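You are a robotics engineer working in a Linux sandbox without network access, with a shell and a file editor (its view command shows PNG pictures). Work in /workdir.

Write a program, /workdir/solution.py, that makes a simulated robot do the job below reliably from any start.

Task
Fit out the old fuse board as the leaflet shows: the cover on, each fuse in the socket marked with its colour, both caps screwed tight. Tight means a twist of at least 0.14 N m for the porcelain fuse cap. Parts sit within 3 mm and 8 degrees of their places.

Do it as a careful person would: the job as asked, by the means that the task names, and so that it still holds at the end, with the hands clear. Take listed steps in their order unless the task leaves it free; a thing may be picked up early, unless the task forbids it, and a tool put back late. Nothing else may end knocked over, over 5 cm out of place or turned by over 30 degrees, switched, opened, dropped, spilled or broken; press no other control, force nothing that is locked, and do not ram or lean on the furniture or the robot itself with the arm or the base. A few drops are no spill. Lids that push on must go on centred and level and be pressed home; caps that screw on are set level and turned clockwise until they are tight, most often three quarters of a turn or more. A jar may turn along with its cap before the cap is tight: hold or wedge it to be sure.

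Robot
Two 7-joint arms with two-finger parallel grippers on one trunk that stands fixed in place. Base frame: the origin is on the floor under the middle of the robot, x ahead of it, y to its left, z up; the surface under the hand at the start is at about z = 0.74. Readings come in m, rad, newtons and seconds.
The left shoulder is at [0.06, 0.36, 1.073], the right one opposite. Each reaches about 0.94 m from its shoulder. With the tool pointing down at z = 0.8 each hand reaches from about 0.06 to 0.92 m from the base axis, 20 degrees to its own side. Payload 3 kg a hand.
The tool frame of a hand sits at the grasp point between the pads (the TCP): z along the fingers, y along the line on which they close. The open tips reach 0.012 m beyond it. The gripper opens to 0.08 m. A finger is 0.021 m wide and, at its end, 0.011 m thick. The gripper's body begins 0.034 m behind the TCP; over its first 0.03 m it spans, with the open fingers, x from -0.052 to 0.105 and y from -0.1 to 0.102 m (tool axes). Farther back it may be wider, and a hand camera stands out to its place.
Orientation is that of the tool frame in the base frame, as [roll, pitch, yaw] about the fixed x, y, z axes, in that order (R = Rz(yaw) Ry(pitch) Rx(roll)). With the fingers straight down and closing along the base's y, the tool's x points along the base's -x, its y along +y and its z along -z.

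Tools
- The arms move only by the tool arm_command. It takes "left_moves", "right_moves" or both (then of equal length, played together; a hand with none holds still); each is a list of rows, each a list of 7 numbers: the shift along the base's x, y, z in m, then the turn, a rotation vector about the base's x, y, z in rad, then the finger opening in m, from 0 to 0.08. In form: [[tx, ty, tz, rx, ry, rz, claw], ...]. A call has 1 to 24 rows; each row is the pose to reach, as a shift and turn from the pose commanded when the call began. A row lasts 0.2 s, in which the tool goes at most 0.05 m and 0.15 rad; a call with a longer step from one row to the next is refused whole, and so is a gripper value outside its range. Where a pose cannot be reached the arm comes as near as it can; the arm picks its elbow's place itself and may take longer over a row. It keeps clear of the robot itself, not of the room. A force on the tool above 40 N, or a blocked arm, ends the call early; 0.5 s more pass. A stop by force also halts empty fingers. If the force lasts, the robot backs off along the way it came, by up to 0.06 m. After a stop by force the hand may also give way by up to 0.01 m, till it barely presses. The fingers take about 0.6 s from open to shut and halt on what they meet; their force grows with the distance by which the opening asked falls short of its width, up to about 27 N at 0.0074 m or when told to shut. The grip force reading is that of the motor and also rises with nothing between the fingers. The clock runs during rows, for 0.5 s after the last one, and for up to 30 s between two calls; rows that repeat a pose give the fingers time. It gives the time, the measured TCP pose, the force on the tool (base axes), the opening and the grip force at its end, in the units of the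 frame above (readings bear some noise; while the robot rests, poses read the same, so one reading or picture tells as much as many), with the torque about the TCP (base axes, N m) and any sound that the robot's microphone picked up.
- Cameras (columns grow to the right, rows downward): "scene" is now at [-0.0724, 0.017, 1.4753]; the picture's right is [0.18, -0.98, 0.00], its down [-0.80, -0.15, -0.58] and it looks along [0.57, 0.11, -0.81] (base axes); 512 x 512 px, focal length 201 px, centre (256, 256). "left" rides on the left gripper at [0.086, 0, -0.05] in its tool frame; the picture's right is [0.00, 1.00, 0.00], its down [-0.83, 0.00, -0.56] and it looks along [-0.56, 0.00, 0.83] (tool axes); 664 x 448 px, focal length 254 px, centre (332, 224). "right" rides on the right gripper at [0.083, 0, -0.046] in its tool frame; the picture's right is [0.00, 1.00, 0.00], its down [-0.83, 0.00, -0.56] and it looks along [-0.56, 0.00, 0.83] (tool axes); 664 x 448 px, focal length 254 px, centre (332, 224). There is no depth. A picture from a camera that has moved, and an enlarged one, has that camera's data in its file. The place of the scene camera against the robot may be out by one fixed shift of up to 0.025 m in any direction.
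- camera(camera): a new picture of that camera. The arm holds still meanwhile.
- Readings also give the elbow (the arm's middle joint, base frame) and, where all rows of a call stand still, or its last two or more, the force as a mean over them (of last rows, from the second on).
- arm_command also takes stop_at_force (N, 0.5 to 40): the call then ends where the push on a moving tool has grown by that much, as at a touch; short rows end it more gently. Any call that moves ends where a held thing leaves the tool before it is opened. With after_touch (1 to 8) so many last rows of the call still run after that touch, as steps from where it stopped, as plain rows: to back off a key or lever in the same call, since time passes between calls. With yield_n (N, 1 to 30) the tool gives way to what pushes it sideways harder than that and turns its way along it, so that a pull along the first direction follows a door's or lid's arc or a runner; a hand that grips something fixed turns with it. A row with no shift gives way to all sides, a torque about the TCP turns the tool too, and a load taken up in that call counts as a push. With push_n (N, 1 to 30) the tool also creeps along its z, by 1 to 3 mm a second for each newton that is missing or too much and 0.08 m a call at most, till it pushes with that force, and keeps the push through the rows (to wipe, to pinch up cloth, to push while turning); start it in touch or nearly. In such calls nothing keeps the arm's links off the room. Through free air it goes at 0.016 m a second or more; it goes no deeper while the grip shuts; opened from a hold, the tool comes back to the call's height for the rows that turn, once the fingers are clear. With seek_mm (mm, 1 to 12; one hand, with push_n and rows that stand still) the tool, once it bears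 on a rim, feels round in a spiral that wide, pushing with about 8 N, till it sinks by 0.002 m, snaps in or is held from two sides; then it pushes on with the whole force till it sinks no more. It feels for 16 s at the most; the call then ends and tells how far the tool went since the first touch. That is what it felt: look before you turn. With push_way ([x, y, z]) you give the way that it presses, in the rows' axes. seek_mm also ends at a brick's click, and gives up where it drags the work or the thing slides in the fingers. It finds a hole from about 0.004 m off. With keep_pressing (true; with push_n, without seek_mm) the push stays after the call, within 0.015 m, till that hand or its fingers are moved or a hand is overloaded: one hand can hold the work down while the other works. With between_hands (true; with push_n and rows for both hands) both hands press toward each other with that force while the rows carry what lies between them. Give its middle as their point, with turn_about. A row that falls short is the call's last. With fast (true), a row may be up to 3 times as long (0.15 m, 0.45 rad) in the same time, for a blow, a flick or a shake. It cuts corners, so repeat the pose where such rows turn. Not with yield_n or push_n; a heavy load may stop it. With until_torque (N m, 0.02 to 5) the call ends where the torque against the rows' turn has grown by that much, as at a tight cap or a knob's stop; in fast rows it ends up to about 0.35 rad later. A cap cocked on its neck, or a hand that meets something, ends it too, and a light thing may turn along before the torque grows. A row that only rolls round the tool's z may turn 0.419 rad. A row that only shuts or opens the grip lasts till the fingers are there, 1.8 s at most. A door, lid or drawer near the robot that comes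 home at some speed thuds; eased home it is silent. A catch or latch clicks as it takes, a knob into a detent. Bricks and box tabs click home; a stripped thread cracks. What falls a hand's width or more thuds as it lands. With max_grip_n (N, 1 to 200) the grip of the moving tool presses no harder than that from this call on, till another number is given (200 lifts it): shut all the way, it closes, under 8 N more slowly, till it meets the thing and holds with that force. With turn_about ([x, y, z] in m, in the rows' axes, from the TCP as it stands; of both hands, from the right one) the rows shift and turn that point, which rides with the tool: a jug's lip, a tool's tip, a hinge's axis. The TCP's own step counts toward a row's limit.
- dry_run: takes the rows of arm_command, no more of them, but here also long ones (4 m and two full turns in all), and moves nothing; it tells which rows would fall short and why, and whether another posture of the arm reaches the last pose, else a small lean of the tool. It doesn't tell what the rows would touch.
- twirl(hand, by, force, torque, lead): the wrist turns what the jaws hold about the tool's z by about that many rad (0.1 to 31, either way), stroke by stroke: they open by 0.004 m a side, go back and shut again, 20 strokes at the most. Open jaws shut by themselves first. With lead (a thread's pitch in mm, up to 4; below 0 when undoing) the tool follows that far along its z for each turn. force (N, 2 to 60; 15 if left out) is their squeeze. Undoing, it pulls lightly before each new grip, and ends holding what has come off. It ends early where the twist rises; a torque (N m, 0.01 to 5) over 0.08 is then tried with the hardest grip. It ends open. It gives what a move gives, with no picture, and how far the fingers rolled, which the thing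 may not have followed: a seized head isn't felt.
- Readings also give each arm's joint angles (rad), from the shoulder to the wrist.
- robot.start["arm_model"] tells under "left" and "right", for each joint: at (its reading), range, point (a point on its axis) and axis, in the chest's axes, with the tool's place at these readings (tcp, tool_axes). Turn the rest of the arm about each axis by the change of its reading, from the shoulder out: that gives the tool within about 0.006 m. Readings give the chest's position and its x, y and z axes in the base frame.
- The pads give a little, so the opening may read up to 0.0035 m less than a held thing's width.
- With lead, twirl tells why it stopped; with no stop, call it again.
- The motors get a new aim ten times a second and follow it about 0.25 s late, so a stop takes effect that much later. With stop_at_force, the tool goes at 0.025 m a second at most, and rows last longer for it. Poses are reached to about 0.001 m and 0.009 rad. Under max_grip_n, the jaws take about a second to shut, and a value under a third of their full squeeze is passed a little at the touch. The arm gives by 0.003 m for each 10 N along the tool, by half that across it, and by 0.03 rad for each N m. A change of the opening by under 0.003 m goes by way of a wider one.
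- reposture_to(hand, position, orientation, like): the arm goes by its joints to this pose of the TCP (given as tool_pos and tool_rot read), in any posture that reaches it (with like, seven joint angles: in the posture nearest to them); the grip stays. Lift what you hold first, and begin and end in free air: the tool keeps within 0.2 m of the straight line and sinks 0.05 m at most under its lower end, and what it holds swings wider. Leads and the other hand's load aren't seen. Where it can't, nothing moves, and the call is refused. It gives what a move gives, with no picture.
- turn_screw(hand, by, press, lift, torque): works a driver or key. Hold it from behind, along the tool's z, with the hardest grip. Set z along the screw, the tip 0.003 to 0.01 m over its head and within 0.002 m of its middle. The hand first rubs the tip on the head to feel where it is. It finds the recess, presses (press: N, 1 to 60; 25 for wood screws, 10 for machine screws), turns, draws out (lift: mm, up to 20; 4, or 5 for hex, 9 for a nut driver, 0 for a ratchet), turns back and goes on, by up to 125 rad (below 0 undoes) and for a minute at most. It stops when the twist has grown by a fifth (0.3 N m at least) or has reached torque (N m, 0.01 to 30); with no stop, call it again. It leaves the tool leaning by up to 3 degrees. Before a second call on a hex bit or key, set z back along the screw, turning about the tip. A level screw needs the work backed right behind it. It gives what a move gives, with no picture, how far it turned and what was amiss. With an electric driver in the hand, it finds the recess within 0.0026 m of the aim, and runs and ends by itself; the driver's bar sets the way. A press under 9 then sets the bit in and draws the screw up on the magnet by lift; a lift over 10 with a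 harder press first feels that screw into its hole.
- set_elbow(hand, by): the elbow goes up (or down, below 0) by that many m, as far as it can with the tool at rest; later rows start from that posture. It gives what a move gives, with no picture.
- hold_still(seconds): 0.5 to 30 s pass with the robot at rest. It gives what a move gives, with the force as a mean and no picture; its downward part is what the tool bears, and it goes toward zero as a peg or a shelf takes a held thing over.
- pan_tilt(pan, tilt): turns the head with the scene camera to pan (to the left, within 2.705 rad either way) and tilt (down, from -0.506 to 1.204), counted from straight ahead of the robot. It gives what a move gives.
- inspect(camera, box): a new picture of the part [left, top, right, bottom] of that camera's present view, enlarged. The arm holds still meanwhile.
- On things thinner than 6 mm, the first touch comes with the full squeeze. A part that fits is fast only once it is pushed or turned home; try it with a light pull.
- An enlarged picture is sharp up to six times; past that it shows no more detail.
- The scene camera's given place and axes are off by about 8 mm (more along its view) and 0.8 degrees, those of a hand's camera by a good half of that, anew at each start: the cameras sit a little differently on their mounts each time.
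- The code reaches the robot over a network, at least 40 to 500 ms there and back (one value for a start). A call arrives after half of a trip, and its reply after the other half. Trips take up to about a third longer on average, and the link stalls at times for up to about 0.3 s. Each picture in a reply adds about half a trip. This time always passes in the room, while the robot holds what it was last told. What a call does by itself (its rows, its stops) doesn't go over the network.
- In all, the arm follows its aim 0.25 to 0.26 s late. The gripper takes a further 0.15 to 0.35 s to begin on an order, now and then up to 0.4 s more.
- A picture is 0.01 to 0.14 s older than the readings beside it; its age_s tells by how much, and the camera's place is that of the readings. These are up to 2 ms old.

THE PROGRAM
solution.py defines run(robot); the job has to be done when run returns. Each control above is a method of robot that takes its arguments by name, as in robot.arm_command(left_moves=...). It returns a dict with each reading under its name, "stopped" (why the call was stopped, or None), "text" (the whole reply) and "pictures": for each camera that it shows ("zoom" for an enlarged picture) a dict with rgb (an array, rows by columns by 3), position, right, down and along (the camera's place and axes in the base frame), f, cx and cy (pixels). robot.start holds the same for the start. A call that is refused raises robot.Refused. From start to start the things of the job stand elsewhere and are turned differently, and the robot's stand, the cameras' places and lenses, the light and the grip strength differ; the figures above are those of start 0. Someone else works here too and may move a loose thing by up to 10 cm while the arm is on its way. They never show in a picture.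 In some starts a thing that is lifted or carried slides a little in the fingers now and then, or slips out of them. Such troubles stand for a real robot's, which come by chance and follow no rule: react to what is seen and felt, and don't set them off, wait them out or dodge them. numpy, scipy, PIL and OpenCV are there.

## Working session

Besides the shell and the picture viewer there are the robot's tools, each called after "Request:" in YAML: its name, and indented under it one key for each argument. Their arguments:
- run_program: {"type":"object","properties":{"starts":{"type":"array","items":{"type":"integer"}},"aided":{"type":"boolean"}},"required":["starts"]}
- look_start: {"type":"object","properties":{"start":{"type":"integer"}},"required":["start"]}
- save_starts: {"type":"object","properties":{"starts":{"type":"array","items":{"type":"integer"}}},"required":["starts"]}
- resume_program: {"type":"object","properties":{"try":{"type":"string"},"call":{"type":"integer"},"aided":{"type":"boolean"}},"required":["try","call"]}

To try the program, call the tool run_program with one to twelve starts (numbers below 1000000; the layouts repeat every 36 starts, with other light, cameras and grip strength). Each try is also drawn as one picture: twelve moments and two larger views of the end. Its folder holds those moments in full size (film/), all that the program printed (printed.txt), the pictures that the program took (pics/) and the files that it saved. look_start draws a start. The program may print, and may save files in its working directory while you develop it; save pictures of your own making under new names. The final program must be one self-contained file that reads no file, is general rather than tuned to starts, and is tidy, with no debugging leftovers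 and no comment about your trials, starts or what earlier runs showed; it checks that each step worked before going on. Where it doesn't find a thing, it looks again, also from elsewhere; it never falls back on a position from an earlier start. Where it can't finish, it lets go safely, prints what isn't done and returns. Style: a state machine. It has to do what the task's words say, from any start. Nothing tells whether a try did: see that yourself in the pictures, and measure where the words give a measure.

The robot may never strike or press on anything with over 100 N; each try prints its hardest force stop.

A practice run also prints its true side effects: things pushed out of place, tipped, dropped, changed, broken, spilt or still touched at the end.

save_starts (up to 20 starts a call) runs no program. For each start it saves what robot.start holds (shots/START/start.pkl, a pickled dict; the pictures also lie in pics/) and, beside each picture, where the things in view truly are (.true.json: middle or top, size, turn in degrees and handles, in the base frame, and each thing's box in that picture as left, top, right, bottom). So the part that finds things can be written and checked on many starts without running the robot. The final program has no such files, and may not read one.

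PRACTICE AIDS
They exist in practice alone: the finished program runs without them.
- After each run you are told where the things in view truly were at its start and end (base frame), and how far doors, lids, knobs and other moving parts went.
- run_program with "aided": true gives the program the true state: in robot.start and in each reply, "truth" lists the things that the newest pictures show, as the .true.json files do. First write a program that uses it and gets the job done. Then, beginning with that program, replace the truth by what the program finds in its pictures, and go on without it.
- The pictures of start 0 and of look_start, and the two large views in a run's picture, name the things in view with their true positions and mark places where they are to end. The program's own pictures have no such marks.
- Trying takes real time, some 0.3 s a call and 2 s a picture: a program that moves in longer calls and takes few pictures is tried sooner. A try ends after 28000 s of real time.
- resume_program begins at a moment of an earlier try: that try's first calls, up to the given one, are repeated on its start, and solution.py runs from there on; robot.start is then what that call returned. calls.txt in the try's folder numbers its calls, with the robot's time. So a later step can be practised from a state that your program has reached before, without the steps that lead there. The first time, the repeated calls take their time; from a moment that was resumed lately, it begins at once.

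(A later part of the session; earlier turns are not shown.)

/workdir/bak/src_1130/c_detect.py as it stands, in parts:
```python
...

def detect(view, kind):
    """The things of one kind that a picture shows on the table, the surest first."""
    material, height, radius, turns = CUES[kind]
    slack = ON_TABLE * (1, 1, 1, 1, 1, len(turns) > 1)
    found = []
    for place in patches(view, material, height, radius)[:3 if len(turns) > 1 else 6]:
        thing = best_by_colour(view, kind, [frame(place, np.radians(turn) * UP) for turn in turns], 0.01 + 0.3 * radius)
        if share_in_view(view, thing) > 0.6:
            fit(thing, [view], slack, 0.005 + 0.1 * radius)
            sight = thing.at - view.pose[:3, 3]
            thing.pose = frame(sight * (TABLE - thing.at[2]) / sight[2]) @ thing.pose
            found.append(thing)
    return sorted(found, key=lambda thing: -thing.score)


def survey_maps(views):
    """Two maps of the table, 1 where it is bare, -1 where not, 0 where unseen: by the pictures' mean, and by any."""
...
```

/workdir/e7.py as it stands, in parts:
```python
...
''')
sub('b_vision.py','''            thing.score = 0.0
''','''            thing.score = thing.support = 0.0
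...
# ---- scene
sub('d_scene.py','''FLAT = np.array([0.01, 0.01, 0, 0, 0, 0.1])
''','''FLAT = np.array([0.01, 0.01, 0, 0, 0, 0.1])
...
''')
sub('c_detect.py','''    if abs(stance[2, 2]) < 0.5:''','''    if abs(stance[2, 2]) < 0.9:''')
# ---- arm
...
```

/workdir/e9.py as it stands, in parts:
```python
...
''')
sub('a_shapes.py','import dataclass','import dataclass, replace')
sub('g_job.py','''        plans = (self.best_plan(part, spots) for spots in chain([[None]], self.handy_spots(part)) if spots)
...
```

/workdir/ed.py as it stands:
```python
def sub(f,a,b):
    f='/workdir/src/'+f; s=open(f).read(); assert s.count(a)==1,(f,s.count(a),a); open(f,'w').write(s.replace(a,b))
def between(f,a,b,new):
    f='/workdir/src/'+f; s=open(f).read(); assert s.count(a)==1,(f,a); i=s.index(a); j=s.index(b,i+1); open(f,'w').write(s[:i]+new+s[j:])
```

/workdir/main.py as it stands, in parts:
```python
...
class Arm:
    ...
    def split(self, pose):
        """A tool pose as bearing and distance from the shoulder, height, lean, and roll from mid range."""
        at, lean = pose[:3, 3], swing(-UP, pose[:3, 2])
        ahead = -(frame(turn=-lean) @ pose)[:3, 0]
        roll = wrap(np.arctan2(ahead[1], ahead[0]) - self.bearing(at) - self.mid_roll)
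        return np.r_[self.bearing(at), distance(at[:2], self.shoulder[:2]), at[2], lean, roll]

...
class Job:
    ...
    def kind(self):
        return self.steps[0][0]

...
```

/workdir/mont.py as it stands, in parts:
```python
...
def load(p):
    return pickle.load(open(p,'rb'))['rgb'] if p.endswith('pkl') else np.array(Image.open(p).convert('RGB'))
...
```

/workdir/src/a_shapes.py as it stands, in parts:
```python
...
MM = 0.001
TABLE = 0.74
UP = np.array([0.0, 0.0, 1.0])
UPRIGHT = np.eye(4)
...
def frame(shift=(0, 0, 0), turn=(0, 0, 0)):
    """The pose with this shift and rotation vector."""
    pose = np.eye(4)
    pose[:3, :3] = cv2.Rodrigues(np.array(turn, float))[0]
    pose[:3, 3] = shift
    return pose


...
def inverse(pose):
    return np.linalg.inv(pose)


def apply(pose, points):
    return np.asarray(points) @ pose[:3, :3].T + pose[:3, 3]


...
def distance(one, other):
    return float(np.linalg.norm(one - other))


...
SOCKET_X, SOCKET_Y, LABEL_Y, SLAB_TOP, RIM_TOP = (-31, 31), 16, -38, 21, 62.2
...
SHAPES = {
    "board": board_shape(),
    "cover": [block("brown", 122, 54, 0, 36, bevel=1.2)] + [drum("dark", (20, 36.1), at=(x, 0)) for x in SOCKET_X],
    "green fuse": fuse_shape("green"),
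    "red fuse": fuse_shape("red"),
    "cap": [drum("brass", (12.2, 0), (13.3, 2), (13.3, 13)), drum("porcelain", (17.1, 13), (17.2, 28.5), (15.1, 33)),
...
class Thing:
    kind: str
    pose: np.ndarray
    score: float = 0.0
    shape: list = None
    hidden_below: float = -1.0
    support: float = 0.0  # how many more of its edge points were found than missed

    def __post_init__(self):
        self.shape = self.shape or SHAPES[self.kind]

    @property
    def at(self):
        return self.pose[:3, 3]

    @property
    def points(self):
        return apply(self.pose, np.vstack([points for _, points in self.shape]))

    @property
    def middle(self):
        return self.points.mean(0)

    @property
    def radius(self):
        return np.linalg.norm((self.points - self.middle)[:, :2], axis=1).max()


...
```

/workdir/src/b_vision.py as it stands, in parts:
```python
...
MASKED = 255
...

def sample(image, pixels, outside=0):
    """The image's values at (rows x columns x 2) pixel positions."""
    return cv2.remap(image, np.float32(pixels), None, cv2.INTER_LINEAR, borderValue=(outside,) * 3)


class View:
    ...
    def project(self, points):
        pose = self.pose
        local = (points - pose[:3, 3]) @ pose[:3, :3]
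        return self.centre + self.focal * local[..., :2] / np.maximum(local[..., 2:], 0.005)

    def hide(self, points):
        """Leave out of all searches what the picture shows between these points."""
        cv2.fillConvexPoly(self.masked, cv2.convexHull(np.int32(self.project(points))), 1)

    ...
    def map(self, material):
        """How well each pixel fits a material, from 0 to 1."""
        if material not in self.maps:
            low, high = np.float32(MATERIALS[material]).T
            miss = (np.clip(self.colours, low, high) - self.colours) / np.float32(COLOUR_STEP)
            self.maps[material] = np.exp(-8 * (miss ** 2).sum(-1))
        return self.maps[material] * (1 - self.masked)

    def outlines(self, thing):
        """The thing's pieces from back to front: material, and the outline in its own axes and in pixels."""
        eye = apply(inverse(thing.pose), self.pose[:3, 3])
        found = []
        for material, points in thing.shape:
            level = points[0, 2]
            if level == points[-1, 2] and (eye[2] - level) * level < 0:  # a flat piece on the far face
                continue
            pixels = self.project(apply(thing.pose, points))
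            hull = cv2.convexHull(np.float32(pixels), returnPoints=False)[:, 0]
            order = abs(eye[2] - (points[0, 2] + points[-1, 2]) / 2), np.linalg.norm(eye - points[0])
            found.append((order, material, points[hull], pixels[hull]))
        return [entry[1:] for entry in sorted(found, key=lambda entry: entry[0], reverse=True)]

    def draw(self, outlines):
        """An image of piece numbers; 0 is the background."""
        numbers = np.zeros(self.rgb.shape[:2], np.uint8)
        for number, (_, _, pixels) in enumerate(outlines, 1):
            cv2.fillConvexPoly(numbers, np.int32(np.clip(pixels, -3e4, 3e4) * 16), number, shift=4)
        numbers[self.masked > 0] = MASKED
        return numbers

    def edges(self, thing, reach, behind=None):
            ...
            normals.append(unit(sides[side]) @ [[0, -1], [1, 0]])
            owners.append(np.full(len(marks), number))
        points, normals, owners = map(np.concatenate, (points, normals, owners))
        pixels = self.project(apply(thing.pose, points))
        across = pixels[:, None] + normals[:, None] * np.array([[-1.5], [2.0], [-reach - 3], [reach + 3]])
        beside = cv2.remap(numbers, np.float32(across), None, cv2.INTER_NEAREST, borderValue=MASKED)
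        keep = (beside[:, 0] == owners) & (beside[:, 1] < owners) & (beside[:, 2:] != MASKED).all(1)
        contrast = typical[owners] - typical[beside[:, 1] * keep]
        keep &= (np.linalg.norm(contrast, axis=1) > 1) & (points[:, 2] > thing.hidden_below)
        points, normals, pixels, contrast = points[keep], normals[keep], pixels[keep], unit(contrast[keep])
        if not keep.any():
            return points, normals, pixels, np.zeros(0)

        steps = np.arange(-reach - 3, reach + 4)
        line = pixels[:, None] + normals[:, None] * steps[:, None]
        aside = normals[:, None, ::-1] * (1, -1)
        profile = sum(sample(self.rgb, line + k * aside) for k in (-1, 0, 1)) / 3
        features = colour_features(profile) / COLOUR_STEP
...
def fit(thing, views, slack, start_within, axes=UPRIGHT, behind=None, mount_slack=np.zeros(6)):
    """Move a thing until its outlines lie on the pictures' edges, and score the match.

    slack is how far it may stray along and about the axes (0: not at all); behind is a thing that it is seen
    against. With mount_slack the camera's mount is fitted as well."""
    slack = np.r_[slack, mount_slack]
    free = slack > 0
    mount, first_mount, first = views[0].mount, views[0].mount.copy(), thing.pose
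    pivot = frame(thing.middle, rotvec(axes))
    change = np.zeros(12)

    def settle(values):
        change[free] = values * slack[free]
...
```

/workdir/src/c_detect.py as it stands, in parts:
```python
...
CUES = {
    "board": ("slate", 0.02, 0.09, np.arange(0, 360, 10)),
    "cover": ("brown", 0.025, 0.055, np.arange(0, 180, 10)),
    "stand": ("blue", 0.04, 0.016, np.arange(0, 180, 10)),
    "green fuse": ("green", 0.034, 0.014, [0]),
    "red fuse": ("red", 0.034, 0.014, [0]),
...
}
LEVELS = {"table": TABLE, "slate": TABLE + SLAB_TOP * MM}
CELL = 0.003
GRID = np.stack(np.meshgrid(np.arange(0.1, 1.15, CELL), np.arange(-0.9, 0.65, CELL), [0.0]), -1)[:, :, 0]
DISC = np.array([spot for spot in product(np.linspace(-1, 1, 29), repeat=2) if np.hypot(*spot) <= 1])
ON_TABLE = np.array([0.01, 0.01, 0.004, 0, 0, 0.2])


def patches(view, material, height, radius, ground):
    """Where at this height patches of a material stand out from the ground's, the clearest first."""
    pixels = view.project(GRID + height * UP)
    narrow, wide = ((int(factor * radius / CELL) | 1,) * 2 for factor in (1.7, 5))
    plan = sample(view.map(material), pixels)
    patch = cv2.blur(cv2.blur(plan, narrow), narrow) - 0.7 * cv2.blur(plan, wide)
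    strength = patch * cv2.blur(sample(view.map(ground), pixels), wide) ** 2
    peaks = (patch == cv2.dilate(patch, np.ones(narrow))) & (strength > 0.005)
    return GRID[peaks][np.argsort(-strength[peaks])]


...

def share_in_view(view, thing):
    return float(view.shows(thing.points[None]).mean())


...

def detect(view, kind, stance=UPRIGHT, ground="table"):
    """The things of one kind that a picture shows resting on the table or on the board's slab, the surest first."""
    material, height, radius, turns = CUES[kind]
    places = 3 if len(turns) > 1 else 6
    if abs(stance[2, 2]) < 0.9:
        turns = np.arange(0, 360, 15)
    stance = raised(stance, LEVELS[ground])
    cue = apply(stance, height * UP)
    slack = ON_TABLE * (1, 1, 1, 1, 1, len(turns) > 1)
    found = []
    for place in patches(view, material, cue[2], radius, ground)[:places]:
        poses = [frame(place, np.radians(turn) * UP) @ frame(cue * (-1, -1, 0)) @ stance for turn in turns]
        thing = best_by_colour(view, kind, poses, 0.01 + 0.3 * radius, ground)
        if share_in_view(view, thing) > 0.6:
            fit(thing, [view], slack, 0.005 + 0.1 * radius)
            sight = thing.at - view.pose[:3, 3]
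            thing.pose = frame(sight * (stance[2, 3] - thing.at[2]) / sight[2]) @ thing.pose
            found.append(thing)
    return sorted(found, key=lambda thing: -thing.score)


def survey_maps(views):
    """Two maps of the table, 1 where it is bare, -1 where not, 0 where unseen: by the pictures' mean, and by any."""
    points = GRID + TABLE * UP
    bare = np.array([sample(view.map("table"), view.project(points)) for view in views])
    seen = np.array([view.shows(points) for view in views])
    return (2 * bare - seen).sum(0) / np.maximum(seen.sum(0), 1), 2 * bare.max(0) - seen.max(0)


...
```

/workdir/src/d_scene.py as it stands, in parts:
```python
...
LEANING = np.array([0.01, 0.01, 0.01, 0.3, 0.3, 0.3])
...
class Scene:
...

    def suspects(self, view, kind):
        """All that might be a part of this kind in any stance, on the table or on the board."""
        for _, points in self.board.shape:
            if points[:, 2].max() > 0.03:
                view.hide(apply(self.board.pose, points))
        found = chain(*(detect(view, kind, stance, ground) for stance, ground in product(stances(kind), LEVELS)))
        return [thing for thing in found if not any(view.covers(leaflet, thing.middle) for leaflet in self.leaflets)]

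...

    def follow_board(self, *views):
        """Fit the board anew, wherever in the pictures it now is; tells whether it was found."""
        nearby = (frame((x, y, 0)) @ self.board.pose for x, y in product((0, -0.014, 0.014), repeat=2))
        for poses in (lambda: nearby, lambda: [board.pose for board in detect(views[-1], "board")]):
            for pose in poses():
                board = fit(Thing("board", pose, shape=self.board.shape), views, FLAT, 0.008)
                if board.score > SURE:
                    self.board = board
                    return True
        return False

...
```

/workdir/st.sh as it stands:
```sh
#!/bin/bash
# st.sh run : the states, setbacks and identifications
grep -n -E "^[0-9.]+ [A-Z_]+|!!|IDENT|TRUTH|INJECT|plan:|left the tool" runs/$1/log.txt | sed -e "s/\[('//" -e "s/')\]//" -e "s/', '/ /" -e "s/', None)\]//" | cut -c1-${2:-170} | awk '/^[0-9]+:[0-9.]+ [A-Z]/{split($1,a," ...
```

View /workdir/o.png

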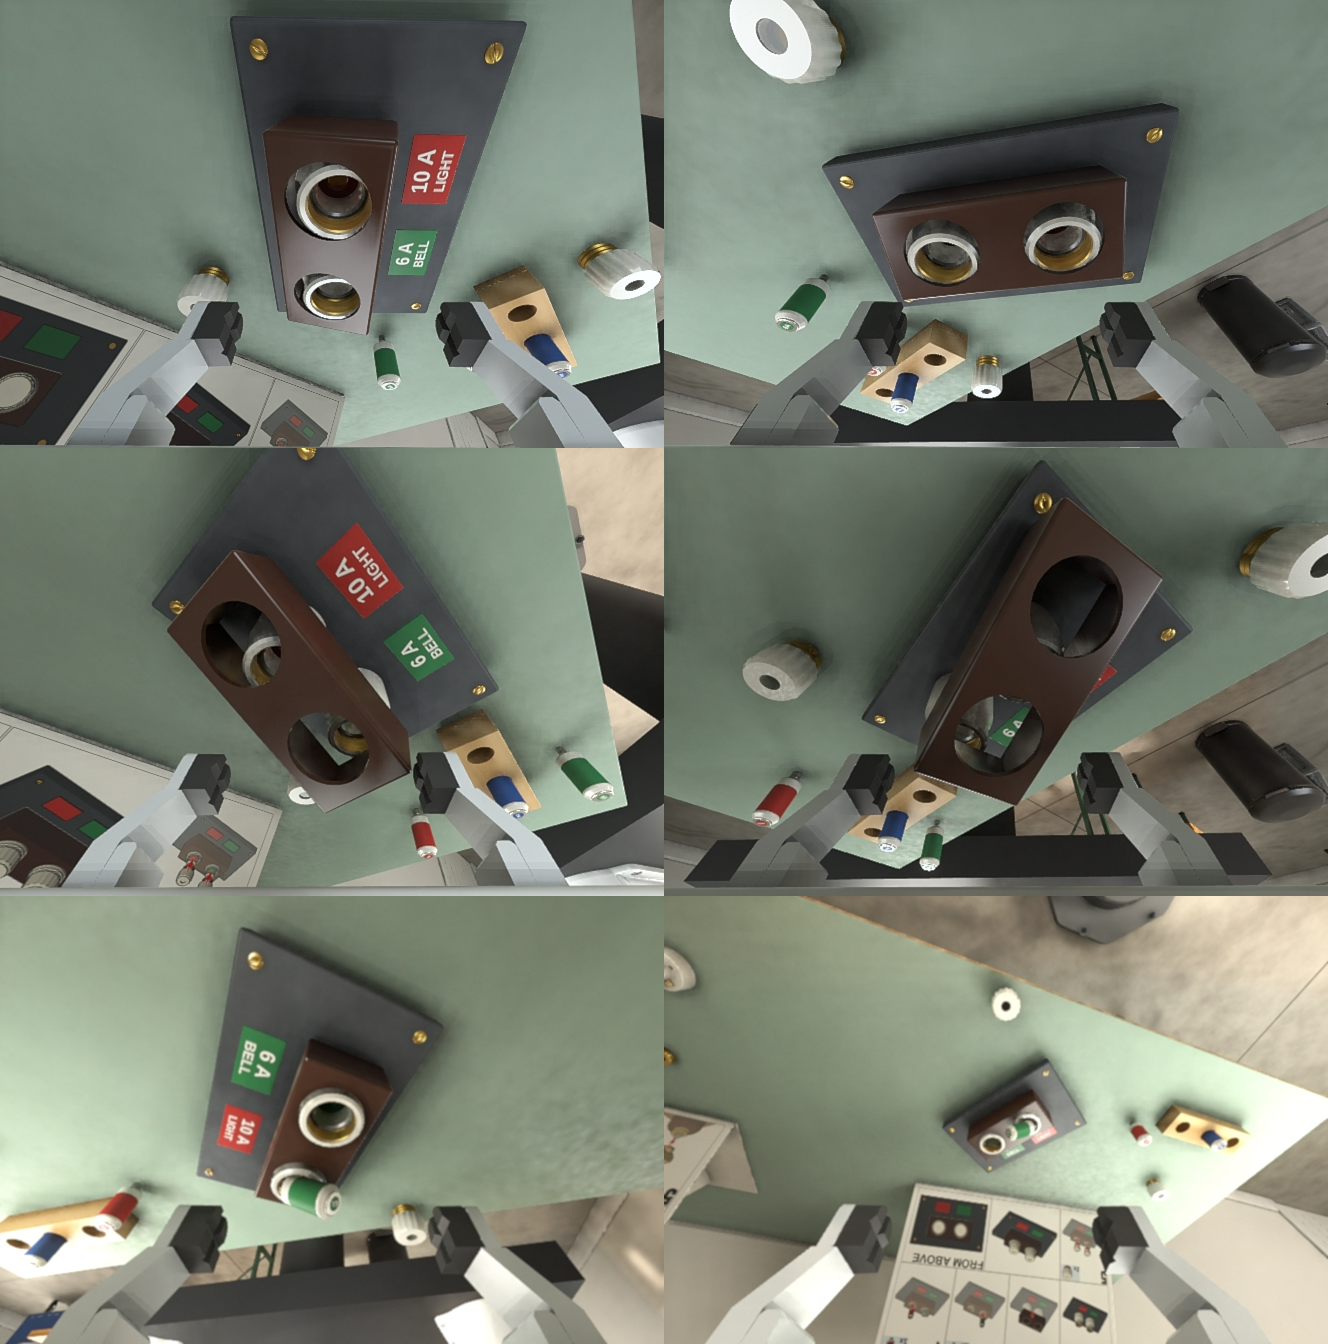

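```bash
cd /workdir; for s in 1 26 3 12; do echo == $s; ./st.sh 035_start$s 150 | head -40; done
```

```text
== 1
1:FIND_BOARD 3:SURVEY 24:CHOOSE 25:PREPARE 
   plan: cost 0.69 right pick [ 0.244  0.773  0.759  0.     0.    -0.     1.349] gripcost 0.00 spot None
27:APPROACH 33:GRASP 41:CARRY 
   INJECT drop in carry 6 of 7
   !! Setback('the arm did not get to its pose')
46:RECOVER 53:CHECK 63:SEAT 71:CHECK 81:SEAT 89:CHECK 99:SEAT 107:CHECK 117:SEAT 125:CHECK 135:SEAT 143:CHECK 153:SEAT 161:CHECK 171:SEAT 179:CHECK 189:SEAT 197:CHECK 207:SEAT 215:CHECK 225:SEAT 233:CHECK 243:SEAT 251:CHECK 261:GIVE_UP 262:FINISH 

== 26
1:FIND_BOARD 3:SURVEY 24:CHOOSE 25:PREPARE 
   plan: cost 0.75 right pick [ 0.074  0.657  0.759  0.     0.    -0.     1.171] gripcost 0.00 spot None
27:APPROACH 33:GRASP 41:CARRY 
   INJECT drop in carry 6 of 9
   !! Setback('the arm did not get to its pose')
46:RECOVER 53:CHECK 
   !! Setback('the board is not where it was')
59:RECOVER 66:CHECK 
   !! Setback('the board is not where it was')
72:RECOVER 79:CHECK 
   !! Setback('the board is not where it was')
85:RECOVER 92:CHECK 
   !! Setback('the board is not where it was')
98:RECOVER 105:CHECK 
   !! Setback('the board is not where it was')
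111:RECOVER 118:CHECK 
   !! Setback('the board is not where it was')
124:RECOVER 131:CHECK 
   !! Setback('the board is not where it was')
137:RECOVER 144:CHECK 
   !! Setback('the board is not where it was')
150:RECOVER 157:CHECK 
   !! Setback('the board is not where it was')
163:RECOVER 170:CHECK 
   !! Setback('the board is not where it was')
176:RECOVER 183:CHECK 
   !! Setback('the board is not where it was')
189:RECOVER 196:CHECK 
   !! Setback('the board is not where it was')
202:GIVE_UP 203:FINISH 

== 3
1:FIND_BOARD 5:SURVEY 26:CHOOSE 27:PREPARE 
   plan: cost 0.78 right pick [ 0.01   0.468  0.759 -0.    -0.     0.    -1.488] gripcost 0.00 spot None
29:APPROACH 35:GRASP 43:CARRY 
   INJECT drop in carry 3 of 5
   !! Setback('the arm did not get to its pose')
48:RECOVER 55:CHECK 
   !! Setback('the cover is not in its place')
66:RECOVER 73:SEARCH 
   IDENTIFY suspect 1.00 at [ 0.477 -0.269  0.742] z.z -1.00 -> score 0.80 support 160 middle [ 0.478 -0.269  0.741] z-axis [-0.  0. -1.]
   TRUTH [0.479, -0.27, 0.758] yaw -60.0 tilt 180 [0.74, 0.776]
86:PREPARE 
   plan: cost 3.73 right pick [ 0.117  0.443  0.772  0.52   0.299 -0.    -1.951] gripcost 3.35 spot [ 0.55  -0.498  0.801]
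89:APPROACH 95:GRASP 103:CARRY 105:PUT_DOWN 118:SEARCH 
   IDENTIFY suspect 0.60 at [ 0.557 -0.516  0.801] z.z 0.00 -> score 0.56 support 55 middle [ 0.55  -0.466  0.801] z-axis [0.012 1.    0.   ]
   TRUTH [0.551, -0.482, 0.801] yaw -90.0 tilt 90 [0.74, 0.862]
133:PREPARE 
   plan: cost 1.80 right pick [-0.217  0.502  0.846 -0.971  0.012  0.    -2.152] gripcost 1.35 spot None
135:APPROACH 140:GRASP 148:CARRY 158:INSERT 169:CHECK 179:NEXT_STEP 180:CHOOSE 181:PREPARE 
   plan: cost 0.14 right pick [ 0.563  0.403  0.776  0.     0.    -0.     1.008] gripcost 0.00 spot None
184:APPROACH 190:GRASP 198:CARRY 
   INJECT drop in carry 5 of 10
   !! Setback('the arm did not get to its pose')
203:RECOVER 210:CHECK 
   !! Setback('the green fuse is not in its place')
221:RECOVER 227:SEARCH 
   IDENTIFY suspect 0.64 at [ 0.554 -0.129  0.793] z.z 1.00 -> score 0.10 support -118 middle [ 0.551 -0.133  0.791] z-axis [0. 0. 1.]
   TRUTH [0.536, -0.163, 0.811] yaw 31.0 tilt 56 [0.785, 0.838]
   IDENTIFY suspect 0.67 at [ 0.621 -0.148  0.754] z.z -0.30 -> score 0.24 support -43 middle [ 0.616 -0.151  0.754] z-axis [ 0.546  0.784 -0.296]
   TRUTH [0.536, -0.163, 0.811] yaw 31.0 tilt 56 [0.785, 0.838]
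   IDENTIFY suspect 0.46 at [0.33  0.19  0.775] z.z -0.30 -> score 0.00 support 0 middle [0.33  0.19  0.775] z-axis [-0.919 -0.26  -0.296]
   TRUTH [0.536, -0.163, 0.811] yaw 31.0 tilt 56 [0.785, 0.838]
   IDENTIFY suspect 0.61 at [ 0.266 -0.413  0.754] z.z -0.30 -> score 0.00 support 0 middle [ 0.266 -0.413  0.754] z-axis [-0.19   0.936 -0.296]
   TRUTH [0.536, -0.163, 0.811] yaw 31.0 tilt 56 [0.785, 0.838]
   !! Setback('the green fuse is nowhere to be seen')
310:RECOVER 315:SEARCH 
   IDENTIFY suspect 0.75 at [ 0.595 -0.143  0.772] z.z 0.00 -> score 0.31 support -48 middle [ 0.613 -0.137  0.75 ] z-axis [ 0.77  -0.638  0.   ]
   TRUTH [0.536, -0.163, 0.811] yaw 31.0 tilt 56 [0.785, 0.838]
   IDENTIFY suspect 0.70 at [ 0.592 -0.136  0.779] z.z -1.00 -> score 0.29 support -23 middle [ 0.569 -0.162  0.794] z-axis [0. 0. 1.]
   TRUTH [0.536, -0.163, 0.811] yaw 31.0 tilt 56 [0.785, 0.838]
   IDENTIFY suspect 0.47 at [ 0.543 -0.267  0.754] z.z -0.30 -> score 0.00 support 0 middle [ 0.545 -0.265  0.754] z-axis [-0.915 -0.273 -0.296]
== 12
1:FIND_BOARD 3:SURVEY 24:CHOOSE 25:PREPARE 
   plan: cost 0.72 right pick [ 0.063  0.445  0.759  0.     0.    -0.     0.898] gripcost 0.00 spot None
27:APPROACH 33:GRASP 41:CARRY 
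   INJECT drop in carry 8 of 12
   !! Setback('the arm did not get to its pose')
46:RECOVER 53:CHECK 
   !! Setback('the cover is not in its place')
64:RECOVER 71:SEARCH 
   IDENTIFY suspect 1.00 at [ 0.54  -0.202  0.767] z.z 0.00 -> score 0.59 support 87 middle [ 0.541 -0.202  0.767] z-axis [-0.128 -0.992  0.   ]
   TRUTH [0.543, -0.186, 0.767] yaw -7.0 tilt 90 [0.74, 0.794]
84:PREPARE 
   plan: cost 2.58 right pick [ 0.302  0.561  0.785  0.064  0.496 -0.    -1.215] gripcost 2.00 spot [ 0.687 -0.347  0.801]
86:APPROACH 91:GRASP 99:CARRY 101:PUT_DOWN 114:SEARCH 
   IDENTIFY suspect 0.66 at [ 0.7   -0.379  0.801] z.z 0.00 -> score 0.61 support 81 middle [ 0.711 -0.373  0.8  ] z-axis [ 0.701 -0.713  0.   ]
   TRUTH [0.699, -0.361, 0.801] yaw 135.0 tilt 90 [0.74, 0.862]
128:PREPARE 
   plan: cost 2.06 right pick [-0.02   0.651  0.845  0.585  0.575 -0.     1.582] gripcost 1.57 spot None
130:APPROACH 135:GRASP 143:CARRY 153:INSERT 164:CHECK 174:NEXT_STEP 175:CHOOSE 176:PREPARE 
   plan: cost 0.24 right pick [ 0.778  0.555  0.776  0.    -0.     0.    -0.516] gripcost 0.00 spot None
179:APPROACH 185:GRASP 
   INJECT drop in grasp 0 of 2
195:CARRY 
   !! Setback('the green fuse is not in the fingers')
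197:RECOVER 204:CHECK 
   !! Setback('the green fuse is not in its place')
215:RECOVER 221:SEARCH 
   IDENTIFY suspect 0.91 at [0.456 0.028 0.772] z.z 1.00 -> score 0.90 support 239 middle [0.456 0.028 0.772] z-axis [0. 0. 1.]
   TRUTH [0.456, 0.028, 0.765] yaw -143.0 tilt 0 [0.74, 0.79]
234:PREPARE 
   plan: cost 0.35 right pick [ 0.776  0.554  0.777 -0.194 -0.047  0.     0.247] gripcost 0.30 spot None
237:APPROACH 243:GRASP 251:CARRY 261:INSERT 269:CHECK 279:NEXT_STEP 280:CHOOSE 281:PREPARE 
   plan: cost 0.25 right pick [ 1.019  0.652  0.776  0.     0.    -0.     1.337] gripcost 0.00 spot None
283:APPROACH 
   !! Setback('the arm did not get to its pose')
286:RECOVER 293:SEARCH 
   IDENTIFY suspect 0.91 at [0.402 0.196 0.772] z.z 1.00 -> score 0.86 support 214 middle [0.402 0.195 0.772] z-axis [0. 0. 1.]
   TRUTH [0.402, 0.195, 0.765] yaw 9.0 tilt 0 [0.74, 0.79]
306:PREPARE 
   plan: cost 0.22 right pick [ 1.019  0.652  0.776 -0.     0.     0.     1.348] gripcost 0.00 spot None
308:APPROACH 
```

```bash
cd /workdir; grep -n "283\.\|284\.\|285\.\|286\." runs/035_start12/log.txt | cut -c1-420 | head; tail -c 1500 runs/035_start12/printed.txt; head -c 600 runs/035_start12/calls.txt; ls runs/035_start12/pics | head -5; python3 - <<'E'
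import pickle
s=pickle.load(open('/workdir/shots/12/start.pkl','rb'))
print(s.keys()); print(s['arm_model']['right'])
E
```

```text
298:      283.1 arm_command 8 rows  pos [0.2866, 0.0061, 1.0506] gap 0.0793 F [-0.3, -0.2, 0.6] Tz -0.05  
300:      285.8 arm_command 9 rows  pos [0.5174, 0.0064, 1.0497] gap 0.0793 F [-0.1, 0.1, -0.4] Tz -0.02  
306:285.8 PREPARE [('red fuse', 'red')]
308:285.8 APPROACH [('red fuse', 'red')]
Setback in carry: the arm did not get to its pose
Setback in check: the cover is not in its place
Setback in carry: the green fuse is not in the fingers
Setback in check: the green fuse is not in its place
Setback in approach: the arm did not get to its pose
Setback in approach: the arm did not get to its pose
Setback in approach: the arm did not get to its pose
Setback in approach: the arm did not get to its pose
Setback in approach: the arm did not get to its pose
Setback in approach: the arm did not get to its pose
Setback in approach: the arm did not get to its pose
Setback in approach: the arm did not get to its pose
Setback in approach: the arm did not get to its pose
Setback in approach: the arm did not get to its pose
Setback in approach: the arm did not get to its pose
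Setback in approach: the arm did not get to its pose
Setback in approach: the arm did not get to its pose
Not done: red fuse (red socket), cap (green socket), cap (red socket)
1 3.5 s arm_command
2 6.8 s arm_command
3 6.9 s camera
4 7.1 s inspect
5 9.6 s arm_command
6 9.7 s camera
7 9.9 s inspect
8 12.4 s arm_command
9 12.5 s camera
10 12.7 s inspect
11 20.1 s arm_command
12 20.3 s camera
13 23.3 s arm_command
14 23.4 s camera
15 27.7 s arm_command
16 27.8 s camera
17 29.3 s arm_command
18 32.2 s arm_command
19 32.3 s inspect
20 33.7 s arm_command
21 35.4 s arm_command
22 36.5 s arm_command
23 40.3 s arm_command
24 41.7 s arm_command
25 43.0 s arm_command
26 44.4 s arm_command
27 45.9 s arm_command
28 47.3 s arm_command
29 47.4 s camera
30 51.0 s arm_command
31 51.1000_left.json
000_left.png
000_right.json
000_right.png
000_scene.json
dict_keys(['stopped', 'text', 't', 'left_tool_pos', 'left_tool_rot', 'left_ft_force', 'left_ft_torque', 'left_opening', 'left_gripper_force', 'left_joint angles', 'left_elbow', 'right_tool_pos', 'right_tool_rot', 'right_ft_force', 'right_ft_torque', 'right_opening', 'right_gripper_force', 'right_joint angles', 'right_elbow', 'chest position', 'chest axes', 'head pan, tilt', 'pictures', 'arm_model'])
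{'at': [0.07959, 0.02827, 0.00942, 2.03261, -0.00035, 1.08088, 0.08884], 'range': [[-2.86234, 2.86234], [-1.72788, 1.72788], [-2.86234, 2.86234], [0.10472, 3.03687], [-2.86234, 2.86234], [-0.57596, 3.12414], [-3.64774, 2.07694]], 'point': [[0.06, -0.36, 0.0], [0.06, -0.36, 0.0], [0.0689, -0.3593, 0.3159], [0.1511, -0.352, 0.3135], [0.5272, -0.3184, 0.2056], [0.5272, -0.3184, 0.2056], [0.6148, -0.3105, 0.0986]], 'axis': [[0.0, 0.0, 1.0], [-0.0796, 0.9968, 0.0], [0.0282, 0.0023, 0.9996], [-0.0889, 0.996, 0.0003], [0.8788, 0.0786, -0.4707], [-0.0891, 0.996, 0.0], [-0.0001, -0.0001, -1.0]], 'slides': [False, False, False, False, False, False, False], 'tcp': [0.6148, -0.3105, -0.0014], 'tool_axes': [[-1.0, -0.0004, 0.0001], [-0.0004, 1.0, -0.0001], [-0.0001, -0.0001, -1.0]]}
```

```bash
cd /workdir; cat slides.py | head -30; for s in 70 40 38; do echo == $s; grep -n -B6 -A1 "left the tool\|not in the fingers" runs/029_start$s/log.txt | cut -c1-230 | head -12; done
```

```text
import glob,re,sys,numpy as np
for f in sorted(glob.glob('runs/*/log.txt')):
    if len(sys.argv)>1 and f[5:8]<sys.argv[1]: continue
    L=open(f).read().split('\n'); out=[]; i=0
    while i<len(L):
        if 'fit[measure_hold]' in L[i]:
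            g=[]
            while 'fit[measure_hold]' in L[i]:
                m=re.search(r'\] (.*) score ([\d.]+) at \[(.*?)\] moved \[(.*?)\] tilt ([\d.]+)',L[i]); g.append((float(m[2]),np.array(eval(m[3])),np.array([float(x) for x in m[4].split()]),m[1],float(m[5]))); i+=1
            start=g[0][1]*1000-g[0][2]; b=max(g,key=lambda e:e[0]); d=b[1]*1000-start
            out.append('%s %.1f/%.1f/%.0f(%.2f)'%(b[3][:3],d[2],np.hypot(*d[:2]),b[4],b[0]))
        elif 'left the tool' in L[i]: out.append('DROP'); i+=1
        else: i+=1
    if out: print(f[5:-8],'  '.join(out))
== 70
37-    v009 zoom
38-      fit[grasp] cover score 0.67 at [0.8181, -0.2862, 0.7396] moved [0.1 0.3 1.1] tilt 0.0
39-      37.4 arm_command 1 rows {'stop_at_force': 4} pos [0.8179, -0.2862, 0.7597] gap 0.0679 F [-0.2, 0.6, 0.1] Tz 0.02  
40-      39.3 arm_command 1 rows  pos [0.8179, -0.2863, 0.7596] gap 0.0535 F [0.1, 0.0, -0.7] Tz -0.01  
41-      40.3 arm_command 2 rows  pos [0.8177, -0.286, 0.8196] gap 0.0535 F [0.2, 0.5, -0.1] Tz -0.02  
42-40.3 CARRY [('cover', None)]
43:      43.0 arm_command 6 rows  pos [0.6624, -0.083, 0.8515] gap 0.0000 F [0.6, 0.6, -1.0] Tz 0.02 stopped in row 6 (right hand): the held thing left the tool; the commanded pose is now the 
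44-  !! Setback('the arm did not get to its pose')
== 40
386-    v039 zoom
387-      fit[grasp] cap score 0.56 at [0.6551, 0.1728, 0.7401] moved [-0.2 -0.2 -0.3] tilt 0.0
388-      298.7 arm_command 3 rows {'stop_at_force': 4} pos [0.6535, 0.1736, 0.7622] gap 0.0475 F [-0.1, -0.3, 0.4] Tz 0.00  
389-      300.4 arm_command 1 rows  pos [0.6537, 0.1733, 0.7623] gap 0.0333 F [0.5, -0.3, -0.1] Tz 0.00  
390-      301.4 arm_command 2 rows  pos [0.6533, 0.1741, 0.8213] gap 0.0002 F [0.6, 0.0, 0.5] Tz -0.03  
391-301.4 CARRY [('cap', 'red')]
392:  !! Setback('the cap is not in the fingers')
393-301.4 RECOVER [('cap', 'red')]
== 38
45-      48.0 arm_command 1 rows  pos [0.3558, -0.6808, 0.8182] gap 0.0680 F [0.3, 0.1, 0.2] Tz -0.03  
46-      51.0 arm_command 2 rows {'stop_at_force': 4} pos [0.3572, -0.681, 0.7619] gap 0.0680 F [0.0, -0.2, 0.0] Tz 0.01  
47-    v014 zoom
48-      fit[grasp] cover score 0.60 at [0.3557, -0.6814, 0.7393] moved [-0.4 -0.2  1. ] tilt 0.0
49-      52.6 arm_command 3 rows {'stop_at_force': 4} pos [0.3547, -0.6819, 0.76] gap 0.0680 F [0.6, -0.1, -0.5] Tz 0.00  
50-      54.5 arm_command 1 rows  pos [0.3547, -0.6819, 0.7599] gap 0.0535 F [1.1, -0.5, -0.1] Tz 0.02  
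51:      56.5 arm_command 2 rows  pos [0.3529, -0.682, 0.8197] gap 0.0002 F [0.3, -0.5, -0.1] Tz 0.02 stopped in row 2 (right hand): the held thing left the tool; the commanded pose is now the 
52-56.5 CARRY [('cover', None)]
53:  !! Setback('the cover is not in the fingers')
54-56.5 RECOVER [('cover', None)]
```

```bash
cd /workdir; cp -r src bak/src_1310_e9; cat ed.py; cat > e10.py <<'E'
from ed import *
sub('a_shapes.py','''    hidden_below: float = -1.0
''','')
sub('a_shapes.py','''    @property
    def points(self):
        return apply(self.pose, np.vstack([points for _, points in self.shape]))

    @property
    def middle(self):
        return self.points.mean(0)
''','''    @property
    def points(self):
        return apply(self.pose, np.vstack([points for _, points in self.shape]))

    @property
    def middle(self):
        points = apply(inverse(self.pose), self.points)
        return apply(self.pose, (points.min(0) + points.max(0)) / 2)
''')
sub('b_vision.py','''def sample(image, pixels, outside=0):
    """The image's values at (rows x columns x 2) pixel positions."""
    return cv2.remap(image, np.float32(pixels), None, cv2.INTER_LINEAR, borderValue=(outside,) * 3)
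''','''def sample(image, pixels):
    """The image's values at (rows x columns x 2) pixel positions."""
    return cv2.remap(image, np.float32(pixels), None, cv2.INTER_LINEAR)


def look_up(numbers, pixels):
    """The same for an image of piece numbers."""
    return cv2.remap(numbers, np.float32(pixels), None, cv2.INTER_NEAREST, borderValue=MASKED)
''')
sub('b_vision.py','''    def outlines(self, thing):''','''    def explained(self, board=None):
        """How well each pixel fits what should be there: the table, and the board if it is given."""
        outlines = self.outlines(board) if board else []
        numbers = self.draw(outlines)
        materials = ["table"] + [entry[0] for entry in outlines]
        return sum(self.map(name) * (numbers == number) for number, name in enumerate(materials))

    def outlines(self, thing):''')
sub('b_vision.py','''        pixels = self.project(apply(thing.pose, points))
        across = pixels[:, None] + normals[:, None] * np.array([[-1.5], [2.0], [-reach - 3], [reach + 3]])
        beside = cv2.remap(numbers, np.float32(across), None, cv2.INTER_NEAREST, borderValue=MASKED)
''','''        places = apply(thing.pose, points)
        pixels = self.project(places)
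        beside = look_up(numbers, pixels[:, None] + normals[:, None] * np.c_[[-1.5, 2.0, -reach - 3, reach + 3]])
''')
sub('b_vision.py','''        keep &= (np.linalg.norm(contrast, axis=1) > 1) & (points[:, 2] > thing.hidden_below)
''','''        keep &= np.linalg.norm(contrast, axis=1) > 1
        if behind:  # the board's raised pieces may hide what is lower than they are
            blinds = self.draw([entry for entry in backdrop if entry[1][:, 2].max() > 0.03])
            keep &= (places[:, 2] > TABLE + (RIM_TOP + 1) * MM) | (look_up(blinds, pixels[None])[0] == 0)
''')
sub('b_vision.py','''behind is a thing that it is seen
    against.''','''behind is the board, if the thing may be seen
    against it.''')
between('c_detect.py','LEVELS = ','CELL = ','')
between('c_detect.py','def patches(','def share_in_view','''def patches(views, kind, heights, board=None):
    """Where at these heights most pictures show the kind's material unexpectedly, the clearest place first."""
    material, _, radius, _ = CUES[kind]
    narrow, wide = ((int(factor * radius / CELL) | 1,) * 2 for factor in (1.7, 5))
    grounds = [view.explained(board) for view in views]
    images = [np.dstack([np.maximum(view.map(material) - ground, 0), ground]) for view, ground in zip(views, grounds)]
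    layers = []
    for height in heights:
        plans = [sample(image, view.project(GRID + height * UP)) for view, image in zip(views, images)]
        plan, ground = cv2.split(np.sort(plans, axis=0)[len(views) // 2])
        patch = cv2.blur(cv2.blur(plan, narrow), narrow) - 0.7 * cv2.blur(plan, wide)
        layers.append((patch, patch * cv2.blur(ground, wide) ** 2))
    patch, strength = np.max(layers, axis=0)
    places = GRID + np.take(heights, np.argmax(layers, axis=0)[0])[..., None] * UP
    peaks = (patch == cv2.dilate(patch, np.ones(narrow))) & (strength > 0.005)
    return places[peaks][np.argsort(-strength[peaks])]


def by_colour(views, kind, poses, lattice, board=None):
    """A thing in each of these poses, shifted within the lattice to suit the pictures' colours; the best first."""
    nudges = lattice * (0.01 + 0.3 * CUES[kind][2])
    first = Thing(kind, poses[0])
    extent = np.linalg.norm(first.points - first.middle, axis=1).max()
    matches = 0
    for view in views:
        middle, ground = view.project(first.middle), view.explained(board)
        probes = middle + 1.2 * extent * view.focal / distance(view.pose[:3, 3], first.middle) * DISC
        drawn = []
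        for pose in poses:
            outlines = view.outlines(Thing(kind, pose))
            names = np.array([""] + [entry[0] for entry in outlines] + [""])
            drawn.append(names.take(look_up(view.draw(outlines), probes[None])[0], mode="clip"))
        shifted = probes[:, None] + view.project(first.middle + nudges) - middle
        for name in {material for material, _ in SHAPES[kind]}:
            gain = view.map(name) * (2 if name in ("red", "green") else 1) - ground
            matches += np.float32(np.array(drawn) == name) @ sample(gain, shifted)
    return [Thing(kind, frame(nudges[matches[k].argmax()]) @ poses[k]) for k in np.argsort(-matches.max(1))]


''')
sub('c_detect.py','ON_TABLE = ','''CUBE = np.array(list(product(np.linspace(-1, 1, 9), repeat=3)))
SQUARE = CUBE[CUBE[:, 2] == 0]
ON_TABLE = ''')
between('c_detect.py','def detect(','def survey_maps','''def detect(view, kind):
    """The things of one kind that a picture shows upright on the table, the surest first."""
    _, height, radius, turns = CUES[kind]
    slack = ON_TABLE * (1, 1, 1, 1, 1, len(turns) > 1)
    found = []
    for place in patches([view], kind, [TABLE + height])[:3 if len(turns) > 1 else 6]:
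        thing = by_colour([view], kind, [frame(place - height * UP, np.radians(turn) * UP) for turn in turns], SQUARE)[0]
        if share_in_view(view, thing) > 0.6:
            fit(thing, [view], slack, 0.005 + 0.1 * radius)
            sight = thing.at - view.pose[:3, 3]
            thing.pose = frame(sight * (TABLE - thing.at[2]) / sight[2]) @ thing.pose
            found.append(thing)
    return sorted(found, key=lambda thing: -thing.score)


''')
between('d_scene.py','    def suspects(','    def follow_board','''    def suspects(self, views, kind):
        """Places on the table or on the board where the pictures hint at a part of this kind."""
        for view, leaflet in product(views, self.leaflets):
            view.hide(leaflet.points)
        return patches(views, kind, TABLE + np.arange(0.012, 0.1, 0.01), self.board)

    def identify(self, views, kind, place):
        """The part near this place, in whichever pose fits all pictures best."""
        middle = Thing(kind, UPRIGHT).middle
        turns = Rotation.random(1500 if kind == "cover" else 300, random_state=0).as_rotvec()
        guesses = by_colour(views, kind, [frame(place, turn) @ frame(-middle) for turn in turns], CUBE, self.board)[:6]
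        guesses += [Thing(kind, guess.pose @ frame(middle, (np.pi, 0, 0)) @ frame(-middle)) for guess in guesses]
        for guess, within in product(guesses, (0.01, 0.004)):
            fit(guess, views, LEANING, within, behind=self.board)
        return max(guesses, key=lambda thing: thing.support)

''')
E
python3 e10.py; ./build.sh; ls runs/03[45]*/id*.pkl | wc -l; ls runs/03[45]*/tr*.pkl | wc -l; cat t19.py; ls t1*.py | xargs head -3 | head -80
```

```text
def sub(f,a,b):
    f='/workdir/src/'+f; s=open(f).read(); assert s.count(a)==1,(f,s.count(a),a); open(f,'w').write(s.replace(a,b))
def between(f,a,b,new):
    f='/workdir/src/'+f; s=open(f).read(); assert s.count(a)==1,(f,a); i=s.index(a); j=s.index(b,i+1); open(f,'w').write(s[:i]+new+s[j:])
82
82
from t11 import *
for n in range(36):
    J=job(n); row=[]
    for si in (1,2,3,4):
        J.steps=list(S.STEPS[si:]); k=J.kind
        kk,lab=S.STEPS[si-1]; J.scene.fitted[lab]=kk; J.scene.reshape_board(); J.scene.loose=[t for t in J.scene.loose if t.kind!=kk or kk=='cap']
        ob=J.scene.obstacles(); c=[]
        for g in S.grips(k):
            if g.fits and g.cost>1.9: c.append((tilt(g.hold),min(S.best_pose(a,k,J.seat_pose,g.hold,ob)[0] for a in J.arms)))
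        row.append(' '.join('%.1f'%x for t,x in sorted(c)))
        if n==0: print(np.round(sorted(t for t,x in c),2))
    print(n,np.round(J.scene.board.at[:2],2),' | '.join(row),flush=True)
==> t1.py <==
from tl import *
m=np.zeros(6)
V=[pklview(f'runs/006_start17/b{i}z.pkl',m) for i in range(10)]

==> t10.py <==
from tl import *
import glob,re,sys
kind=sys.argv[1]; who=sys.argv[2]

==> t11.py <==
from sim import *
import sys
from itertools import chain

==> t12.py <==
import pickle, numpy as np, main as S
np.set_printoptions(precision=1, suppress=True, linewidth=200, floatmode='fixed', sign=' ')
out=pickle.load(open('runs/025_start34/steps.pkl','rb'))

==> t13.py <==
# seen_in_place statistics: present vs absent
import sys,re,glob
from tl import *

==> t14.py <==
from tl import *
import glob,re
for run in sorted(glob.glob('runs/022*')):

==> t15.py <==
# fallen detection on the saved drop views
import sys,time
from tl import *

==> t16.py <==
from tl import *
import os
res=[]

==> t17.py <==
import sys
from tl import *
run=sys.argv[1]; t=np.array(eval(sys.argv[2])); ims=[]

==> t18.py <==
from t11 import *
rng=np.random.default_rng(int(sys.argv[1])); bad=0
for it in range(int(sys.argv[2])):

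==> t19.py <==
from t11 import *
for n in range(36):
    J=job(n); row=[]
```

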